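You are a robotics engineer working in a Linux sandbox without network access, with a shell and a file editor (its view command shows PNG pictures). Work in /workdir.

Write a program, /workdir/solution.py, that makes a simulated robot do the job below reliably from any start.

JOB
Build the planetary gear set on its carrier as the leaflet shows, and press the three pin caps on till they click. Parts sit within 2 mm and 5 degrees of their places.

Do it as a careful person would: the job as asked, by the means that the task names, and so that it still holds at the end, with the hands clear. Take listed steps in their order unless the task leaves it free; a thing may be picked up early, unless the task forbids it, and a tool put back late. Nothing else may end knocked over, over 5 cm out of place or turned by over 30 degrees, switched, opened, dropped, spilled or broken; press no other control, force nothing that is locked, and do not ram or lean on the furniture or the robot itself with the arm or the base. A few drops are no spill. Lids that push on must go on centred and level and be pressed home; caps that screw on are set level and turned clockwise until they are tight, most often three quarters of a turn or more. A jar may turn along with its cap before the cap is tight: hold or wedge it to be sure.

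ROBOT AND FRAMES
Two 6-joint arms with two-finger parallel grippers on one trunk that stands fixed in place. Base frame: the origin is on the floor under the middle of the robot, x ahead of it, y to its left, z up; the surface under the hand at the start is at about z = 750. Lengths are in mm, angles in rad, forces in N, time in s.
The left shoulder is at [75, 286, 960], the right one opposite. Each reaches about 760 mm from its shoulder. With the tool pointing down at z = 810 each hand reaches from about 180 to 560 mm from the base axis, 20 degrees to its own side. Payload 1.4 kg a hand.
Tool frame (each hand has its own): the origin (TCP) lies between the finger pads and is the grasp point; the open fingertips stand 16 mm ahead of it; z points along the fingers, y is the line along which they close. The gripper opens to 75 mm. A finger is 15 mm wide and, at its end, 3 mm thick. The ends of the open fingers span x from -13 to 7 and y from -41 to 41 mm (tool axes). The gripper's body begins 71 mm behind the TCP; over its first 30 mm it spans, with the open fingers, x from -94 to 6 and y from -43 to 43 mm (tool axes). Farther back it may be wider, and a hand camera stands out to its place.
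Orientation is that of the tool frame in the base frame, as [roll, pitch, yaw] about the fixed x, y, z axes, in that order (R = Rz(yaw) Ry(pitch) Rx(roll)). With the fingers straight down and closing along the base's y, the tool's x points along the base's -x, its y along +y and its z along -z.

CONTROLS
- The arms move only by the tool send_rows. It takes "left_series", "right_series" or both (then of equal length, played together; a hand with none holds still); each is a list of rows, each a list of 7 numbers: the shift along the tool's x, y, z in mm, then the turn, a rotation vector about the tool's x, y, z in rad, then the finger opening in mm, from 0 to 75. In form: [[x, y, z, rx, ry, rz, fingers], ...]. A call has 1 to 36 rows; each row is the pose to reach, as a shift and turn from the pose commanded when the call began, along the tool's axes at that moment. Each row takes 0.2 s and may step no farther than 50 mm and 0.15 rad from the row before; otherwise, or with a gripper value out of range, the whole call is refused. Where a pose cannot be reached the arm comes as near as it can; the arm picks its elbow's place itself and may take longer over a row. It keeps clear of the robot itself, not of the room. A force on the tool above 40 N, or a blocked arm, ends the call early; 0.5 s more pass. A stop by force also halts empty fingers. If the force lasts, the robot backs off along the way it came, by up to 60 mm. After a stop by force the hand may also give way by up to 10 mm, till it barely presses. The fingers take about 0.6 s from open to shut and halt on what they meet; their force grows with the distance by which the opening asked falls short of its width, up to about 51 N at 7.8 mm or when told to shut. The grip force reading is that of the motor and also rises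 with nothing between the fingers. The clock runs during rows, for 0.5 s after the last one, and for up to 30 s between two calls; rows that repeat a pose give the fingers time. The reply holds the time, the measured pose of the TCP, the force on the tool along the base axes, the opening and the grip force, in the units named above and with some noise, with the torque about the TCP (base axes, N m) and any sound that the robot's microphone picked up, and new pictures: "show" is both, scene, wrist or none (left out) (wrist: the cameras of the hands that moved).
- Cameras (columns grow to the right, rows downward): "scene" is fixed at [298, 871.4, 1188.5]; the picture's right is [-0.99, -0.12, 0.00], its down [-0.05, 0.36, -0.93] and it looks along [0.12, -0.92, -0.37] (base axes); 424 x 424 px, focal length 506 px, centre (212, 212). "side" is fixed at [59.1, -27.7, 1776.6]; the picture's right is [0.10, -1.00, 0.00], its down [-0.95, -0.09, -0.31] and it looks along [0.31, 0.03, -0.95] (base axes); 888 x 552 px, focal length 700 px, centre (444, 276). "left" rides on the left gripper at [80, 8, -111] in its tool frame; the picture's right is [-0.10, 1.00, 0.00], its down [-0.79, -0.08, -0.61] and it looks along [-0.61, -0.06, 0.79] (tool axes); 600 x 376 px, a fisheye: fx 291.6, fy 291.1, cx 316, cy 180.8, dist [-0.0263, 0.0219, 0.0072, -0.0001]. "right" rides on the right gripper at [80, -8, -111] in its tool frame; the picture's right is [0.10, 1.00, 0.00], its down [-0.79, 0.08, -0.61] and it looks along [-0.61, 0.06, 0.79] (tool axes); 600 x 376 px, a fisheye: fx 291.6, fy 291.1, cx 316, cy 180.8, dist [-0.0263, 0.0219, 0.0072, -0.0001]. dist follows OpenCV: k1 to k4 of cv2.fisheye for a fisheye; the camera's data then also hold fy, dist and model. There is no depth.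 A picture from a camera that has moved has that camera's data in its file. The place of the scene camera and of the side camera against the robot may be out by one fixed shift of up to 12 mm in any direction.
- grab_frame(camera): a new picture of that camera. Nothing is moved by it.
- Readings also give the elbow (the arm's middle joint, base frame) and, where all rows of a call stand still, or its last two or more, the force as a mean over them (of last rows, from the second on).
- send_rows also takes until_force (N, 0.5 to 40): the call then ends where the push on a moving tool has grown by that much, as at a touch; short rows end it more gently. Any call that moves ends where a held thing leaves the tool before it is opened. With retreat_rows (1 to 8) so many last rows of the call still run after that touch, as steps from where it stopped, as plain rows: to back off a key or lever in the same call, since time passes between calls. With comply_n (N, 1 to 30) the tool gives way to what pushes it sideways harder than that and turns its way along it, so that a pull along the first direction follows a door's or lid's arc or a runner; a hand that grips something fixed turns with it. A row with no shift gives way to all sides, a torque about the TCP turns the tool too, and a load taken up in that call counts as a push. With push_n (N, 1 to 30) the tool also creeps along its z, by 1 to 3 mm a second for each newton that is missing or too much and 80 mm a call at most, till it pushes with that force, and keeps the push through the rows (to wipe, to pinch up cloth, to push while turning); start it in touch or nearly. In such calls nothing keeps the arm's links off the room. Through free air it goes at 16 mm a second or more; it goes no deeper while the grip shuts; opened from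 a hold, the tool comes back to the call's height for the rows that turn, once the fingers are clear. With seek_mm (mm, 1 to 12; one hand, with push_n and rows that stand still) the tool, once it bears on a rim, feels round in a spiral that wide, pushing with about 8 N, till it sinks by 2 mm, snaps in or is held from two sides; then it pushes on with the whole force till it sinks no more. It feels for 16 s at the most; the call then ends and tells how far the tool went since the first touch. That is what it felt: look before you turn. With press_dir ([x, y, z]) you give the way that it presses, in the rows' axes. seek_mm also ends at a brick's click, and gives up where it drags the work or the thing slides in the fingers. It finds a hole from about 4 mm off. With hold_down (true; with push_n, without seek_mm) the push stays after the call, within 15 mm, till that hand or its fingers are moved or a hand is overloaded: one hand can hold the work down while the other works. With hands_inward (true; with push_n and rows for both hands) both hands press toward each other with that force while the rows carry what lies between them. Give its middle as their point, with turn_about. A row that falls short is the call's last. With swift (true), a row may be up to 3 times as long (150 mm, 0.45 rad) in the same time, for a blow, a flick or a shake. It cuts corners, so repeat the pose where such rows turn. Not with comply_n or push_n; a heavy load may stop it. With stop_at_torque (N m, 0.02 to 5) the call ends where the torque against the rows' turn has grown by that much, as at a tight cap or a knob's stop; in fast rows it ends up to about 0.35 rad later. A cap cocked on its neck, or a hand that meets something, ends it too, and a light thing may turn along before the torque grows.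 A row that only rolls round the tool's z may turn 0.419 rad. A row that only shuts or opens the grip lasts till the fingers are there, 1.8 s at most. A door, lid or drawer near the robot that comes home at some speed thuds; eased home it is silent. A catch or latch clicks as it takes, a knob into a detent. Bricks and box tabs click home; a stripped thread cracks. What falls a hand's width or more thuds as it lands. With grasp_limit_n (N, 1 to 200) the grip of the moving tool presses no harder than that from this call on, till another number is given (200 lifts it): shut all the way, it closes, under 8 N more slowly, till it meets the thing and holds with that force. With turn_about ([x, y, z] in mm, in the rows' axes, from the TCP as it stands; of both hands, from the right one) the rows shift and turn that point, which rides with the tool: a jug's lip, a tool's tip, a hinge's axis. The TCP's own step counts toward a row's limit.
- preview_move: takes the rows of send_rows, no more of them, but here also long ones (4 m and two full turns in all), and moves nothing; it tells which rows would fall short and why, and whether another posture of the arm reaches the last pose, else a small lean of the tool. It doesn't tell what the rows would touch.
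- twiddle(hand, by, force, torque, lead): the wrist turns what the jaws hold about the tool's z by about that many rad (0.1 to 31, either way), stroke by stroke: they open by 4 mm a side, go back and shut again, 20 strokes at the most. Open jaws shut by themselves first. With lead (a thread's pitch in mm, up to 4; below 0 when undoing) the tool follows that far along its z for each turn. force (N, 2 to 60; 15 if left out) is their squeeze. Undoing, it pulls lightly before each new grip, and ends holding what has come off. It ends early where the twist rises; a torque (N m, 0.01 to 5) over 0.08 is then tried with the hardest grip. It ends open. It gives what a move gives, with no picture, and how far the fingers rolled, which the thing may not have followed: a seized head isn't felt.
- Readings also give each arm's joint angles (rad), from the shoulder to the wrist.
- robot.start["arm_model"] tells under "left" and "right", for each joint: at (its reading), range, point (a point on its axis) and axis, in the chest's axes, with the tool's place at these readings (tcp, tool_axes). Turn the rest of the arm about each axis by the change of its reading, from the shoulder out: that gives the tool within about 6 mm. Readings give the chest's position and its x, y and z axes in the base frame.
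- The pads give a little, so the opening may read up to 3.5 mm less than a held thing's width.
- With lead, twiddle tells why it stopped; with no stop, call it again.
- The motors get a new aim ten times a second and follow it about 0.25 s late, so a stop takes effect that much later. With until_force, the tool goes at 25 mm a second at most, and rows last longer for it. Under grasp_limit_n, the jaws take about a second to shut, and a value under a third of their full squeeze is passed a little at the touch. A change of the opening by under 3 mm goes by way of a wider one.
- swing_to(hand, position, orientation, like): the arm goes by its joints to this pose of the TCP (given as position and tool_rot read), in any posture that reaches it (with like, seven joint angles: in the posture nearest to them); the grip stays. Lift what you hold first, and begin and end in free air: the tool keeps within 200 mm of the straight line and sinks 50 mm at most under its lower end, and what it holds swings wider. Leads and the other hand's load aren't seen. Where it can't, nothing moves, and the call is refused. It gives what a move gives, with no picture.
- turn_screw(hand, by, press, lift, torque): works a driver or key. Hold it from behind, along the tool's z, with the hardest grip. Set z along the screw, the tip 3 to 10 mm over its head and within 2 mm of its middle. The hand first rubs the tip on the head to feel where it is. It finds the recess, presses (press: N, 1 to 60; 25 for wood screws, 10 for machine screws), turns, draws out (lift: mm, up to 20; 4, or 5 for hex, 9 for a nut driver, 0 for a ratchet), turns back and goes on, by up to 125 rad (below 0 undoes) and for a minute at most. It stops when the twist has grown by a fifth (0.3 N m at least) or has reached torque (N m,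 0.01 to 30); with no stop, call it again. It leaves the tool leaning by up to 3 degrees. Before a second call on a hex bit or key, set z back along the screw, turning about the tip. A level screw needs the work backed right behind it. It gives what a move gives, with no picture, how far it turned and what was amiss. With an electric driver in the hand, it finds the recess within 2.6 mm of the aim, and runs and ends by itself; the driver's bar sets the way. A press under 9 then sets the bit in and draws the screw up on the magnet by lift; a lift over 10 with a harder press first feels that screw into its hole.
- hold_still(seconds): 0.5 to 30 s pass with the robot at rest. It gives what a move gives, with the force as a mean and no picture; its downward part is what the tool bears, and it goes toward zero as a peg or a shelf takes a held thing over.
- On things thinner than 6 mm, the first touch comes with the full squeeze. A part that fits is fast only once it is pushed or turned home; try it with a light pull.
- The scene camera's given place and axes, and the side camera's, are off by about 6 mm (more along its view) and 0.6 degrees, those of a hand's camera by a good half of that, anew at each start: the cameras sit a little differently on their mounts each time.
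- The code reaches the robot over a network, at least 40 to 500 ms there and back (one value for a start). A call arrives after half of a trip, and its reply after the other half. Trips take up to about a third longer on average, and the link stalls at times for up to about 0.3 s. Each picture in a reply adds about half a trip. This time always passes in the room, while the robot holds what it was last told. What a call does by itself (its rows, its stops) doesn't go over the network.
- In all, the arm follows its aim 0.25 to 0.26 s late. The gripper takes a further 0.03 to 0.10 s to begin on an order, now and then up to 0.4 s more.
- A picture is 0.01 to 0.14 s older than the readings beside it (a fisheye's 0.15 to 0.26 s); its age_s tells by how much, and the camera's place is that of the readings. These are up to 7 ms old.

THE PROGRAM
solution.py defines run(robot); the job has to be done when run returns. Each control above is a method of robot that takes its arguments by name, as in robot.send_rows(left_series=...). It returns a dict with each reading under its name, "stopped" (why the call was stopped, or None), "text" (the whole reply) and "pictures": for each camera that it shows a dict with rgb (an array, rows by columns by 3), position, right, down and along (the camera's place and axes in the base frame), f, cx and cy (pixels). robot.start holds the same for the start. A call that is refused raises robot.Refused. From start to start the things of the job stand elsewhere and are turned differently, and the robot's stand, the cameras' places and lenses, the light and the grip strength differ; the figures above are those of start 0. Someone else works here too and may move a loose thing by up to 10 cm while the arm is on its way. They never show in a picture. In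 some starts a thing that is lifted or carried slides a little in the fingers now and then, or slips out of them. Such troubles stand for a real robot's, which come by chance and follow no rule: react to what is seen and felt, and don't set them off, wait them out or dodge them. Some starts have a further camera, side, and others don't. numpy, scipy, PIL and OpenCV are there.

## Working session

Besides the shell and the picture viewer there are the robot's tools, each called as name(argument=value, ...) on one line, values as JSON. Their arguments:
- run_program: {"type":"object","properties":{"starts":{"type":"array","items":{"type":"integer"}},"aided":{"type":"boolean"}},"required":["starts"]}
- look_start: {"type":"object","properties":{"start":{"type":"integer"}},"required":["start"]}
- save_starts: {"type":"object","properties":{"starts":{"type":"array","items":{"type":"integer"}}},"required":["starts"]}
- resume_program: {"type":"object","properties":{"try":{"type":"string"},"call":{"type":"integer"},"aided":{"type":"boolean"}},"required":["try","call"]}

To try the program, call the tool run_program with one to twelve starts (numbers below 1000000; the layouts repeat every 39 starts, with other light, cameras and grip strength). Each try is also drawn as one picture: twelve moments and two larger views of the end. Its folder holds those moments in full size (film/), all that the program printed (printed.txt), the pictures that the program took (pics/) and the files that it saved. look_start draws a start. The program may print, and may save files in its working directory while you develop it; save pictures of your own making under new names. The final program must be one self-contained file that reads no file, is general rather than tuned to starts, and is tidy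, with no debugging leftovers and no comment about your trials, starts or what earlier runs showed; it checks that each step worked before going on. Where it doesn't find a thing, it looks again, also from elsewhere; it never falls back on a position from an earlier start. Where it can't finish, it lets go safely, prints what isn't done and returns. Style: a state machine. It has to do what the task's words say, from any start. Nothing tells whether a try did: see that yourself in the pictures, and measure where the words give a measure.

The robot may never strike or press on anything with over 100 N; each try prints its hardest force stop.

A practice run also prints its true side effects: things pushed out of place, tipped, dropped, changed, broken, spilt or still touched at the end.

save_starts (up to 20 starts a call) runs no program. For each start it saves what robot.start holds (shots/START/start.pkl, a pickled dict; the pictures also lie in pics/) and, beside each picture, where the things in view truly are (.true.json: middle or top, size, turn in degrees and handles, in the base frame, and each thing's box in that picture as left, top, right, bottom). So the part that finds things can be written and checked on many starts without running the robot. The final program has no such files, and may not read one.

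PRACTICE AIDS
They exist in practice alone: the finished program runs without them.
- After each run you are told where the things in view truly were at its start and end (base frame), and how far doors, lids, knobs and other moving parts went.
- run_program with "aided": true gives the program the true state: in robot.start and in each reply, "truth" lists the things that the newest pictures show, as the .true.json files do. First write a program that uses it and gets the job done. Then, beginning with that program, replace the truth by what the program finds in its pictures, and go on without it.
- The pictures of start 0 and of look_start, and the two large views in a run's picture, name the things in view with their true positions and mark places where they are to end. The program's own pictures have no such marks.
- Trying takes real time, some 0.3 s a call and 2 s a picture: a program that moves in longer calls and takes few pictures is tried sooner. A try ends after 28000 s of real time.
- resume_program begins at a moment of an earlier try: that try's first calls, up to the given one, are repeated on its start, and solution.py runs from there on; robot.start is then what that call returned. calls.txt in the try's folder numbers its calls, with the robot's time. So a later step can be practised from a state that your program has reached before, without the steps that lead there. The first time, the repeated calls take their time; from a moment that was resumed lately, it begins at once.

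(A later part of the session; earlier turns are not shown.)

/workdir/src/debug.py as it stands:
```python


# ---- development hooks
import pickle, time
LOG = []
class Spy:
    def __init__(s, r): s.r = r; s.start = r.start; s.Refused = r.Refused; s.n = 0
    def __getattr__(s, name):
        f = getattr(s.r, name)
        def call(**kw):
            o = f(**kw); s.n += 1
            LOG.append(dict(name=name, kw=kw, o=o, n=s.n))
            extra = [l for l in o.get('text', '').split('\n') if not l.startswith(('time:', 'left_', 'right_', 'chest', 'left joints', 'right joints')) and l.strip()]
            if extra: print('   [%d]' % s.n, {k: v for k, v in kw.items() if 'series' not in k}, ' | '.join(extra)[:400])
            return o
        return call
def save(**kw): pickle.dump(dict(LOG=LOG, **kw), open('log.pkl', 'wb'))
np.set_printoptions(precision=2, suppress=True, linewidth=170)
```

View /workdir/v/a.png

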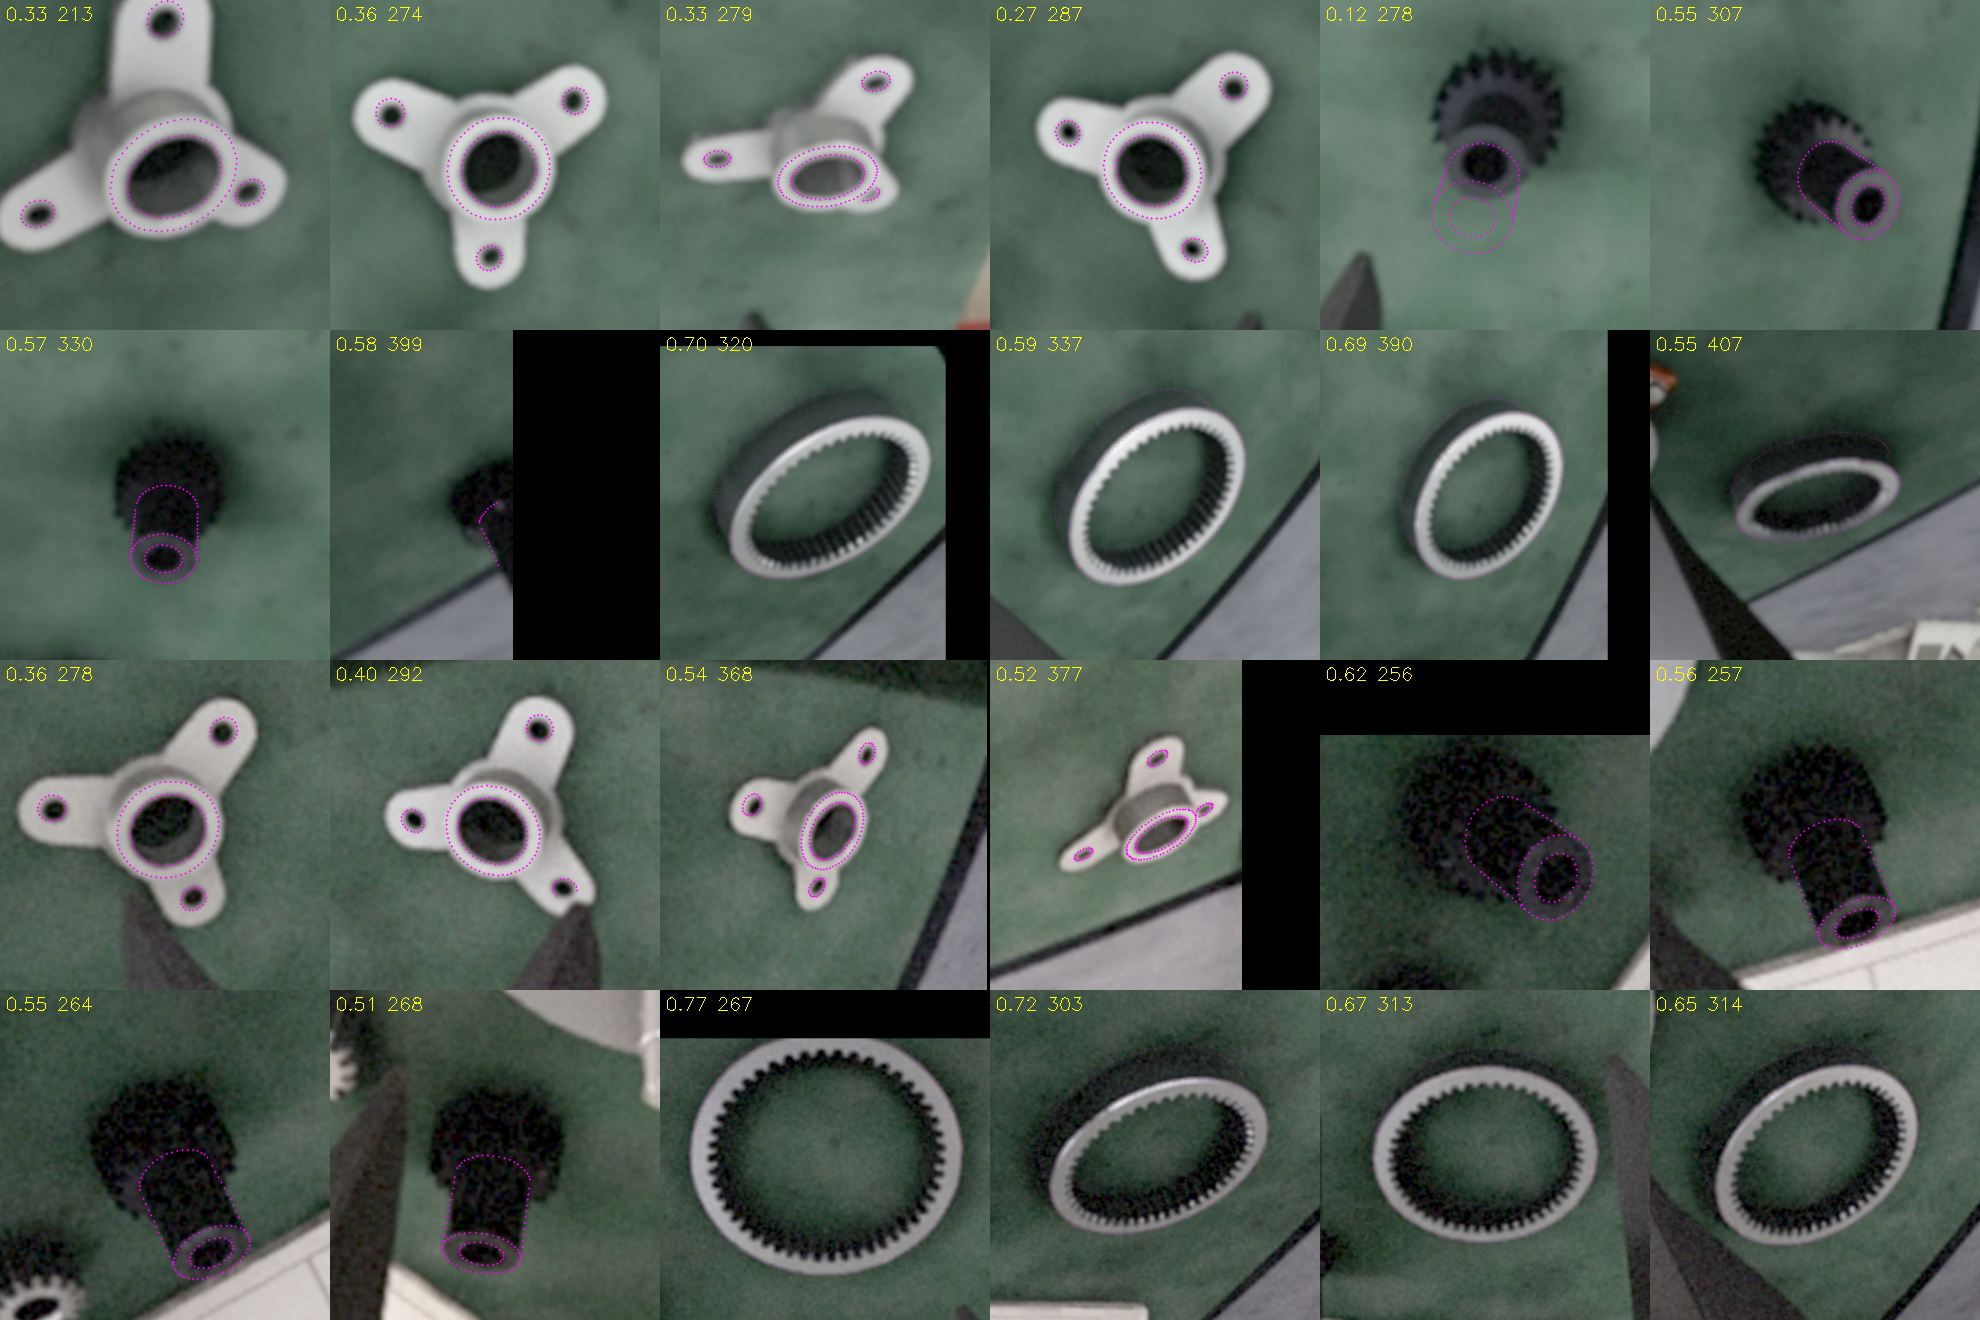

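```bash
cd /workdir && ls && cat build.sh && wc -l src/* && cat src/10_base.py src/20_shapes.py
```

```text
ba.py
body.py
build.sh
core.py
dev.py
e1.py
explib.py
lib.py
mont.py
pics
runs
shots
solution.py
src
start0
v
#!/bin/bash
# build.sh [experiment.py]
cd /workdir; cat src/[0-9]*.py > core.py
if [ -n "$1" ]; then cat core.py src/debug.py "$@" > solution.py; else cp core.py solution.py; fi
python3 -c "import ast;ast.parse(open('/workdir/solution.py').read())"
  143 src/10_base.py
  107 src/20_shapes.py
  285 src/30_view.py
  107 src/40_world.py
  133 src/50_arm.py
   18 src/debug.py
  793 total
"""Build the planetary gear set on its carrier and press the three pin caps home.

The hand cameras find the parts and, as a by-product, calibrate the arms. Every part
is picked, measured in the fingers, lined up with the carrier in the same picture,
lowered by touch and checked. Lengths are in mm, angles in rad, forces in N.
"""
from dataclasses import dataclass, field

import cv2
import numpy as np
from scipy.spatial.transform import Rotation

HANDS = ("left", "right")
TABLE = 750.0
UP = np.array([0.0, 0.0, 1.0])
DEG = np.pi / 180
FULL_OPEN = 75.0
FINGERTIP = np.array([7.0, 0.0, 16.0])      # the fingers' leading corner, tool frame


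# ---------------------------------------------------------------- rigid motions

def frame(axes=np.eye(3), at=(0, 0, 0)):
    pose = np.eye(4)
    pose[:3, :3], pose[:3, 3] = axes, at
    return pose


def spin(vector):
    return cv2.Rodrigues(np.asarray(vector, float))[0]


def upright(at, yaw=0.0):
    return frame(spin(yaw * UP), at)


def inverse(pose):
    return frame(pose[:3, :3].T, -pose[:3, :3].T @ pose[:3, 3])


def carry(pose, points):
    return np.asarray(points, float) @ pose[:3, :3].T + pose[:3, 3]


def nudged(pose, change):
    """The pose shifted by change[:3] and turned on the spot by change[3:], in outer axes."""
    return frame(spin(change[3:]) @ pose[:3, :3], pose[:3, 3] + change[:3])


def raised(pose, height):
    return frame(pose[:3, :3], pose[:3, 3] + height * UP)


def change_to(goal, pose):
    """The change that nudges pose onto goal."""
    turn = Rotation.from_matrix(goal[:3, :3] @ pose[:3, :3].T).as_rotvec()
    return np.r_[goal[:3, 3] - pose[:3, 3], turn]


def lever(offsets):
    """How points at these offsets from a pose's origin move with a change of the pose."""
    offsets = np.atleast_2d(offsets)
    turning = np.cross(np.eye(3), offsets[:, None]).transpose(0, 2, 1)
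    return np.concatenate([np.broadcast_to(np.eye(3), turning.shape), turning], 2)


def tool_axes(heading, lean):
    """Fingers down and closing level, their tips leaning towards the heading."""
    return spin(heading * UP) @ spin([0, -lean, 0]) @ np.diag([-1.0, 1, -1])


def yaw_of(pose):
    return np.arctan2(pose[1, 0] - pose[0, 1], pose[0, 0] + pose[1, 1])


def tilt_of(pose):
    return np.arccos(np.clip(pose[2, 2], -1, 1))


def wrapped(angle, period=2 * np.pi):
    return (angle + period / 2) % period - period / 2


def polar(radius, angle, z=0.0):
    return np.stack(np.broadcast_arrays(radius * np.cos(angle), radius * np.sin(angle), z), -1)


def length(vectors):
    return np.linalg.norm(vectors, axis=-1)


def unit(vectors):
    return vectors / (length(vectors)[..., None] + 1e-12)


class Chain:
    """An arm's kinematics as its motors read them."""
    JOINTS = [0, 1, 3, 4, 5, 6]

    def __init__(self, start, hand):
        model = start["arm_model"][hand]
        chest = np.round(start["chest position"], -1)
        self.axes = unit(np.array(model["axis"], float)[self.JOINTS])
        self.points = np.array(model["point"])[self.JOINTS] + chest
        self.home = np.array(model["at"])[self.JOINTS]
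        self.limits = np.array(model["range"])[self.JOINTS]
        axes = Rotation.from_matrix(np.array(model["tool_axes"]).T).as_matrix()
        self.tool = frame(axes, model["tcp"] + chest)
        self.base = self.points[0]

    def forward(self, angles):
        """The tool's pose and the matrix of its changes with the joint angles."""
        pose, axes, points = np.eye(4), [], []
        for axis, point, turn in zip(self.axes, self.points, angles - self.home):
            axes.append(pose[:3, :3] @ axis)
            points.append(carry(pose, point))
            turned = spin(axis * turn)
            pose = pose @ frame(turned, point - turned @ point)
        pose = pose @ self.tool
        return pose, np.vstack([np.cross(axes, pose[:3, 3] - points).T, np.transpose(axes)])

    def solve(self, goal, guess=None):
        """Joint angles for a tool pose, or None if there are none."""
        if guess is None:
            out = carry(goal, [-44, 0, -240]) - self.base
            bearing, heading = np.arctan2(out[1], out[0]), np.arctan2(goal[1, 1], goal[0, 1]) - np.pi / 2
            guess = [bearing, 0.5, 1.6, 0.8, np.pi / 2, wrapped(bearing - heading)]
        angles = np.array(guess, float)
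        for _ in range(20):
            pose, slopes = self.forward(angles)
            step = np.linalg.solve(slopes, change_to(goal, pose))
            angles += step / max(1.0, np.abs(step).max() / 0.4)
            if np.abs(step).max() < 1e-4:
                return angles
            if angles[2] < 0:
                break
        return None

    def slack(self, angles):
        """How far the joints are from their limits and the elbow from straight."""
        if angles is None:
            return -1.0
        return min((angles - self.limits[:, 0]).min(), (self.limits[:, 1] - angles).min(), angles[2] - 0.4)


# ---------------------------------------------------------------- the parts

@dataclass(frozen=True)
class Edge:
    """A visible edge of a round feature, in the frame of its part (origin mid-underside).

    With a top it is the outline of a wall from z to top, otherwise a rim at z, of which
    only the near (half = 1) or the far half (-1) may show. The picture gets darker (-1)
    or brighter (1) going outwards over it, or either (0).
    """
    radius: float
    z: float
    outwards: int = 0
    half: int = 0
    top: float = None
    at: tuple = (0.0, 0.0)

    def moved(self, offset):
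        return Edge(self.radius, self.z + offset[2], self.outwards, self.half,
                    self.top and self.top + offset[2], tuple(self.at + np.asarray(offset[:2])))

    def trace(self, eye):
        """Points along the edge as seen from eye, with its outward normals and tangents."""
        towards = np.arctan2(eye[1] - self.at[1], eye[0] - self.at[0])
        if self.top is None:
            count = int(np.clip(4 * self.radius, 20, 160))
            angles = (np.arange(count) + 0.5) * 2 * np.pi / count
            angles = towards + angles[self.half * np.cos(angles) >= 0.15 * abs(self.half)]
            heights, tangents = self.z, polar(1, angles + np.pi / 2)
        else:
            count = int((self.top - self.z) / 2) + 1
            aside = np.arccos(min(1.0, self.radius / length(eye[:2] - self.at)))
            angles = np.repeat([towards - aside, towards + aside], count)
            heights, tangents = np.tile(np.linspace(self.z, self.top, count), 2), np.tile(UP, (2 * count, 1))
        return polar(self.radius, angles, heights) + [*self.at, 0], polar(1, angles), tangents


@dataclass(frozen=True)
class Solid:
    """An upright cylinder that hides what lies behind it."""
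    radius: float
    z: float
    top: float
    at: tuple = (0.0, 0.0)

    def moved(self, offset):
        return Solid(self.radius, self.z + offset[2], self.top + offset[2], tuple(self.at + np.asarray(offset[:2])))

    def hides(self, points, eye, margin=1.0):
        """Which points it hides from eye; those on its own surface get no margin."""
        sight, centre = eye - points, self.at - points[:, :2]
        margin = np.where(length(centre) > self.radius + 1.5, margin, -1.0)
        enter, leave = ((z - points[:, 2]) / sight[:, 2] for z in (self.z - margin, self.top + margin))
        nearest = (centre * sight[:, :2]).sum(1) / (sight[:, :2] ** 2).sum(1)
        nearest = np.clip(nearest, np.maximum(enter, 0), leave)
        return (points[:, 2] < self.top - 0.6) & (length(centre - nearest[:, None] * sight[:, :2]) < self.radius + margin)


@dataclass(frozen=True)
class Kind:
    name: str
    count: int
    radius: float
    height: float
    edges: tuple
    solids: tuple = ()
    folds: int = 0          # teeth or arms


def at_pins(*features):
    return tuple(f.moved(pin) for pin in PINS for f in features)


PINS = polar(33.0, np.arange(3) * 2 * np.pi / 3)
DISC_HEIGHT = 30.0          # of the carrier's face, the origin of its frame, over the table
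PIN_TOP, POST_TOP = 35.0, 26.0

CARRIER = Kind("carrier", 1, 80, PIN_TOP,
               (Edge(58.1, 0, -1), Edge(10.9, 1.7), Edge(6, 4, top=23), Edge(6, 24.6, half=1), Edge(4.6, POST_TOP))
               + at_pins(Edge(4.9, 2, top=20), Edge(4.9, 0, 1, 1), Edge(4, 24.5, top=32), Edge(4, 33.8, half=1),
                         Edge(2.8, PIN_TOP)),
               (Solid(6, 0, POST_TOP),) + at_pins(Solid(4.9, 0, 22), Solid(4, 22, PIN_TOP)))
WASHER = Kind("washer", 3, 12, 2,
              (Edge(11.8, 2, 0, -1), Edge(11.8, 0.3, 0, 1), Edge(5.5, 2, 0, 1), Edge(5.5, 0.3, 0, -1)))
BEARING = Kind("bearing", 3, 8, 20,
               (Edge(8, 20, -1), Edge(5.1, 19.6, 1), Edge(7.9, 0, 0, 1), Edge(7.9, 2, top=17)), (Solid(8, 0, 20),))
SUN = Kind("sun", 1, 20, 46,
           (Edge(11, 46), Edge(6.2, 46, 1), Edge(11, 22, top=44), Edge(11, 20, 0, 1)),
           (Solid(19, 0, 20), Solid(11, 20, 46)), folds=18)
PLANET = Kind("planet", 3, 16.5, 20, (Edge(8.2, 19.6, 1),), (Solid(16, 0, 20),), folds=15)
RING = Kind("ring", 1, 57, 19, (Edge(56.9, 19, -1), Edge(57, 0, 0, 1)), folds=48)
SPIDER = Kind("spider", 1, 43, 16,
              (Edge(15.5, 16, -1), Edge(11.5, 16, 1)) + at_pins(Edge(4.2, 4, 1)), (Solid(15.5, 0, 16),), folds=3)
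CAP = Kind("cap", 3, 8, 11, (Edge(8, 11, 0, -1), Edge(8, 0, 0, 1), Edge(8, 1.5, top=9.5)), (Solid(8, 0, 11),))
KINDS = (CARRIER, RING, SPIDER, SUN, PLANET, WASHER, BEARING, CAP)

# One finger's corners and the stretches of its outline; y counts outwards from its pad.
FINGER = np.array([[7, 0, 16], [7, 3, 16], [-7, 0, 16], [-7, 3, 16], [6, 7.5, -7], [-23, 7.5, -7], [-23, 0, -7],
                   [6, 26, -48], [-50, 26, -45], [6, 27, -66], [6, 0, -66], [-50, 0, -45], [-55, 0, -66]], float)
FINGER_OUTLINE = (([7, 2.9, 14.5], [6.3, 6.55, -4], 14), ([5.9, 9.35, -11], [5.5, 18.6, -35], 6),
                  ([-6.8, 0, 14.5], [-28.5, 0, -14], 14), ([7, 0.4, 16], [7, 2.3, 16], 4))


def finger_points(points, opening, side):
    return (np.asarray(points) + [0, opening / 2, 0]) * [1, side, 1]
```

```bash
cd /workdir && cat src/30_view.py
```

```text
# ---------------------------------------------------------------- pictures

def sample(image, pixels):
    flat = np.asarray(pixels, np.float32).reshape(-1, 2)
    padded = np.pad(flat, ((0, -len(flat) % 512 + 512), (0, 0))).reshape(-1, 512, 2)
    values = cv2.remap(image, padded, None, cv2.INTER_LINEAR)
    return values.reshape(-1, *image.shape[2:])[:len(flat)].reshape(np.shape(pixels)[:-1] + image.shape[2:])


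class View:
    """A hand camera's picture, with the best estimate of where the tool was."""

    def __init__(self, picture, tool, mount, opening):
        self.lens, self.tool, self.mount, self.opening = picture, tool, mount, opening
        self.rgb = picture["rgb"].astype(np.float32)
        self.clear = self._clear_pixels()

    @property
    def camera(self):
        return self.tool @ self.mount

    @property
    def eye(self):
        return self.camera[:3, 3]

    def project(self, points):
        local, lens = carry(inverse(self.camera), points), self.lens
        off_axis = length(local[..., :2]) + 1e-9
        angle = np.arctan2(off_axis, local[..., 2])
        bent = angle * np.polyval([*lens["dist"][::-1], 1], angle ** 2)
        return local[..., :2] * (bent / off_axis)[..., None] * [lens["f"], lens["fy"]] + [lens["cx"], lens["cy"]]

    def _clear_pixels(self):
        """1 where the picture shows the room rather than the gripper or the lens's rim."""
        clear = np.zeros(self.rgb.shape[:2], np.uint8)
        cv2.circle(clear, (int(self.lens["cx"]), int(self.lens["cy"])), 292, 1, -1)
        clear[:2], clear[:, :2], clear[:, -2:], clear[262:] = 0, 0, 0, 0
        for side in (-1, 1):
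            corners = self.project(carry(self.tool, finger_points(FINGER, self.opening, side)))
            for piece in (corners[:7], corners[4:]):
                cv2.fillConvexPoly(clear, cv2.convexHull(np.round(piece).astype(np.int32)), 0)
        return cv2.erode(clear, np.ones((5, 5), np.uint8)).astype(np.float32)

    def shows(self, points):
        return sample(self.clear, self.project(points)) > 0.99

    def cues(self):
        """Per pixel: how unlike the green mat, how bright (log) and how orange it is."""
        smooth = cv2.GaussianBlur(self.rgb, (0, 0), 0.9)
        red, green, blue = np.moveaxis(smooth, 2, 0)
        mat = (self.clear > 0) & (green > 1.08 * np.maximum(red, blue) + 1)
        if mat.sum() > 500:
            smooth = smooth * np.float32([40, 58, 45] / np.median(smooth[mat], 0))
        red, green, blue = np.moveaxis(smooth, 2, 0)
        light = smooth.mean(2) + 8
        foreign = np.clip(1.15 - (green - np.maximum(red, blue)) / light / 0.2, 0, 1)
        orange = np.clip((np.minimum(red, 1.5 * green) - blue) / (light + 12) / 0.45, 0, 1) * (red > 0.95 * green)
        return np.dstack([foreign, np.log(light / 56), orange, np.ones_like(light)]) * self.clear[..., None]

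    def contrast(self, pixels, normals, outwards, offsets):
        """The strength of the edge across each normal, at these offsets along it (half a pixel apart)."""
        offsets = np.r_[offsets[0] - 1, offsets[0] - 0.5, offsets, offsets[-1] + 0.5, offsets[-1] + 1]
        line = pixels[:, None] + offsets[:, None] * normals[:, None]
        along = normals[:, None, ::-1] * [1, -1]
        profile = sum(sample(self.rgb, line + k * along) for k in (-0.8, 0, 0.8)) / 3
        slope = profile[:, 4:] + profile[:, 3:-1] - profile[:, 1:-3] - profile[:, :-4]
        strength = length(slope) * (slope.sum(2) * outwards[:, None] >= 0)
        return strength / (profile.mean((1, 2))[:, None] + 40)


@dataclass
class Fit:
    pose: np.ndarray
    support: float          # share of the edge points in view that lie on an edge of the picture
    seen: float             # share of the edge points that are in view

    def good(self, support=0.5, seen=0.3):
        return self.support >= support and self.seen >= seen


def trace_edges(view, edges, solids, pose, blockers=()):
    """The points of the edges that the view should show, in the part's frame."""
    eye = carry(inverse(pose), view.eye)
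    traced = [edge.trace(eye) for edge in edges]
    points, normals, tangents = (np.vstack(column) for column in zip(*traced))
    outwards = np.concatenate([np.full(len(t[0]), edge.outwards) for edge, t in zip(edges, traced)])
    shown = view.shows(carry(pose, points))
    for owner, bodies in ((pose, solids), *blockers):
        relative = inverse(owner) @ pose
        for solid in bodies:
            shown &= ~solid.hides(carry(relative, points), carry(relative, eye))
    return points[shown], normals[shown], tangents[shown], outwards[shown], shown.mean()


def edge_pixels(view, pose, points, normals, tangents):
    pixels = view.project(carry(pose, points))
    across = unit(view.project(carry(pose, points + 0.1 * tangents)) - pixels)[:, ::-1] * [1, -1]
    out = view.project(carry(pose, points + 0.1 * normals)) - pixels
    return pixels, across * np.where((across * out).sum(1) < 0, -1, 1)[:, None]


def pixel_slopes(view, pose, points, across):
    """How far the points move across their edges with a change of the pose."""
    world = carry(pose, points)
    moves = view.project(world[:, None] + 0.01 * np.eye(3)) - view.project(world)[:, None]
    return np.einsum("nip,np,nij->nj", moves * 100, across, lever(world - pose[:3, 3]))


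def align(view, trace, pose, spread, reach):
    """Fit traced edges to the picture, starting from a pose that is right to within spread.

    A search of all shifts of up to reach pixels comes first, then robust least squares.
    """
    change, stiffness = np.zeros(6), np.diag(1 / np.square(spread))
    for width in (reach, 2.5, 2, 1.5, 1.5):
        current = nudged(pose, change)
        points, normals, tangents, outwards, seen = trace(current)
        if len(points) < 6:
            return Fit(pose, 0.0, seen)
        pixels, across = edge_pixels(view, current, points, normals, tangents)
        offsets = np.arange(-2 * np.ceil(width) - 1, 2 * np.ceil(width) + 2) / 2
        strength = view.contrast(pixels, across, outwards, offsets)
        index = np.arange(len(points))
        if width == reach and not change.any():
            shifts = np.stack(np.meshgrid(offsets[1::2], offsets[1::2]), -1).reshape(-1, 2)
            shifts = shifts[length(shifts) <= reach]
            votes = np.sqrt(strength)[index, np.round(2 * (shifts @ across.T - offsets[0])).astype(int)].mean(1)
            miss = across @ shifts[np.argmax(votes * (1 - 0.1 * (length(shifts) / reach) ** 2))]
            weight = np.ones(len(points))
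        else:
            peak = 1 + np.argmax((strength * np.exp(-0.5 * (offsets / width) ** 2))[:, 1:-1], 1)
            before, best, after = (strength[index, peak + k] for k in (-1, 0, 1))
            miss = offsets[peak] + np.clip((after - before) / (4 * (2 * best - before - after) + 1e-6), -0.5, 0.5)
            found = (best >= np.maximum(before, after)) & (best > 0.2)
            weight = found * np.minimum(1, best / 0.6) / (1 + (3 * miss / width) ** 2)
        slopes = pixel_slopes(view, current, points, across)
        weighted = slopes.T * weight * min(4, 120 / len(points))
        change = change + np.linalg.solve(weighted @ slopes + stiffness, weighted @ miss - stiffness @ change)
    return Fit(nudged(pose, change), float(np.mean(found & (np.abs(miss) < 0.8))), seen)


def fit_shape(view, shape, pose, spread, reach, blockers=()):
    return align(view, lambda at: trace_edges(view, shape.edges, shape.solids, at, blockers), pose, spread, reach)


def fit_fingers(view):
    """Where the fingers really are, as a pose of the tool."""
    lines = [np.linspace(*finger_points([a, b], view.opening, side), count)
             for side in (-1, 1) for a, b, count in FINGER_OUTLINE]
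    tangents = np.vstack([np.gradient(line, axis=0) for line in lines])
    traced = np.vstack(lines), tangents, unit(tangents), np.zeros(len(tangents)), 1.0
    return align(view, lambda at: traced, view.tool, spread_of(4, 4, 0.05 * DEG, 0.05 * DEG), 12)


def spread_of(shift, height, tilt, yaw):
    return np.array([shift, shift, height, tilt, tilt, yaw])


def phase_of(view, pose, folds, radii, z, blockers=()):
    """The turn at which a pattern of bright teeth or arms peaks, and how marked it is."""
    angles = np.arange(12 * max(folds, 10)) * 2 * np.pi / (12 * max(folds, 10))
    local = polar(np.array(radii)[:, None], angles, z)
    points = carry(pose, local)
    shown = view.shows(points).all(0)
    for owner, bodies in blockers:
        for solid in bodies:
            shown &= ~solid.hides(carry(inverse(owner), points[len(radii) // 2]), carry(inverse(owner), view.eye))
    if shown.mean() < 0.15:
        return 0.0, 0.0
    light = np.log(sample(view.rgb, view.project(points)).mean((0, 2)) + 10)
    window = np.hanning(2 * len(angles) // folds + 1)
    smooth = [np.convolve(np.tile(v, 3), window, "same")[len(angles):-len(angles)] for v in (light * shown, shown * 1.0)]
    ripple = (light - smooth[0] / (smooth[1] + 1e-9))[shown]
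    wave = np.mean(ripple * np.exp(1j * folds * angles[shown]))
    return np.angle(wave) / folds, abs(wave) * np.sqrt(2) / (ripple.std() + 0.02)


class TopView:
    """A view's cues as maps of level planes, one cell to a square millimetre."""
    FOREIGN, LIGHT, ORANGE = range(3)

    def __init__(self, view, middle, half_width):
        self.view, self.cues, self.planes = view, view.cues(), {}
        steps = np.arange(-half_width, half_width + 1.0)
        self.cells = np.stack(np.meshgrid(middle[0] + steps, middle[1] + steps, indexing="ij"), -1)
        self.steep = length(self.cells - view.eye[:2]) < 1.5 * (view.eye[2] - TABLE)

    def plane(self, height):
        if height not in self.planes:
            points = np.dstack([self.cells, np.full(self.steep.shape, TABLE + height)])
            self.planes[height] = cv2.remap(self.cues, self.view.project(points).astype(np.float32), None, cv2.INTER_LINEAR)
        return self.planes[height]

    def mean(self, cue, height, inner, outer, share=0.75):
        """A cue's mean over a ring round each cell; NaN where too little of the ring is in view."""
        steps = np.arange(-np.ceil(outer), np.ceil(outer) + 1)
        distance = np.hypot(steps[:, None], steps)
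        ring = np.float32((distance >= inner) & (distance <= outer))
        total, shown = cv2.split(cv2.filter2D(self.plane(height)[..., [cue, 3]].copy(), -1, ring / ring.sum(),
                                              borderType=cv2.BORDER_CONSTANT))
        return np.where(shown > share, total / np.maximum(shown, share), np.nan)

    def likeness(self, kind):
        """Per cell, the tests that a part of this kind standing there passes with values above 0."""
        def body(*ring):
            return (self.mean(self.FOREIGN, *ring) - 0.65) / 0.3

        def mat(*ring):
            return (0.55 - self.mean(self.FOREIGN, *ring, share=0.4)) / 0.4

        def light(*ring):
            return self.mean(self.LIGHT, *ring)

        def orange(*ring):
            return self.mean(self.ORANGE, *ring)

        if kind is CARRIER:
            return body(30, 45, 55), mat(0, 84, 92), light(30, 45, 55) - light(30, 61, 65) - 0.2, orange(8, 62, 72) * 20 - 0.5
        if kind is RING:
            return body(19, 50, 56), mat(10, 5, 30), mat(10, 68, 74), light(19, 51, 56) - light(19, 38, 45)
        if kind is SPIDER:
            arms = self.mean(self.FOREIGN, 4, 24, 38)
            return body(16, 12, 15), light(16, 12, 15) - light(16, 0, 9) - 0.3, mat(2, 47, 53), 1 - abs(arms - 0.42) / 0.22
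        if kind is SUN:
            return body(20, 0, 17), body(3, 0, 17), body(46, 0, 10), mat(10, 28, 33), (0.15 - light(20, 0, 17)) / 0.5
        if kind is PLANET:
            return body(20, 9, 13), body(3, 9, 13), mat(10, 24, 28), light(20, 9, 12.5) - light(20, 0, 6) - 0.3
        if kind is WASHER:
            band = orange(2, 6.5, 10.5)
            return (band - orange(2, 0, 3.5) - 0.2) / 0.6, (band - orange(2, 14, 17) - 0.35) / 0.5
        if kind is BEARING:
            return body(20, 4, 7), body(8, 0, 6), mat(10, 14, 18), light(20, 5.5, 7.5) - light(20, 0, 3.5) - 0.25
        hole = np.maximum(*(light(z, 5.5, 7.5) - light(z, 0, 3.5) for z in (11, 17)))
        return body(10, 0, 6), body(2, 0, 6), mat(5, 12, 15), (0.3 - hole) / 0.2, (1.1 - light(11, 0, 6)) / 0.5

    def candidates(self, kind):
        tests = np.minimum(np.nan_to_num(self.likeness(kind), nan=-1), 1.5)
        score = np.where((tests.min(0) > 0) & self.steep, tests.min(0) + tests.mean(0), 0)
        for _ in range(kind.count + 3):
            cell = np.unravel_index(score.argmax(), score.shape)
            if score[cell] <= 0:
                return
            yield self.cells[cell]
            score[length(self.cells - self.cells[cell]) < kind.radius + 6] = 0


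def rest_height(kind):
    return TABLE + DISC_HEIGHT * (kind is CARRIER)


def locate(view, kind, pose, reach):
    """Fit a part that stands upright near the given pose, finding the turn of arms or pins as well."""
    scale = length(pose[:3, 3] - view.eye) / 150
    spread = spread_of(8, 1.5 * scale, (2 if kind is CARRIER else 0.7) * DEG, 4 * DEG)
    if kind not in (CARRIER, SPIDER):
        return fit_shape(view, kind, pose, spread, reach)
    round_part = Kind("", 0, 0, 0, kind.edges[:1 if kind is CARRIER else 2])
    pose = fit_shape(view, round_part, pose, spread, reach).pose
    turns = [pose @ upright([0, 0, 0], yaw) for yaw in np.arange(-60, 60, 1.5) * DEG]
    return fit_shape(view, kind, max(turns, key=lambda turned: edge_strength(view, kind, turned)), spread, 2)


def edge_strength(view, shape, pose):
    points, normals, tangents, outwards, _ = trace_edges(view, shape.edges, shape.solids, pose)
    if not len(points):
        return 0.0
    pixels, across = edge_pixels(view, pose, points, normals, tangents)
    return np.sqrt(view.contrast(pixels, across, outwards, np.array([-0.5, 0, 0.5])).max(1)).mean()


def detect(top, kinds=KINDS):
    """The upright parts that a top view shows, as (kind, fit) pairs."""
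    found = []
    for kind in kinds:
        for place in top.candidates(kind):
            if any(length(place - fit.pose[:2, 3]) < min(other.radius, 58) - 5 * (other is SPIDER) and other is not RING
                   for other, fit in found):
                continue
            pose = upright([*place, rest_height(kind)])
            fit = locate(top.view, kind, pose, np.ceil(1 + 1500 / length(pose[:3, 3] - top.view.eye)))
            if fit.good(0.45, 0.5):
                found.append((kind, fit))
    return found
```

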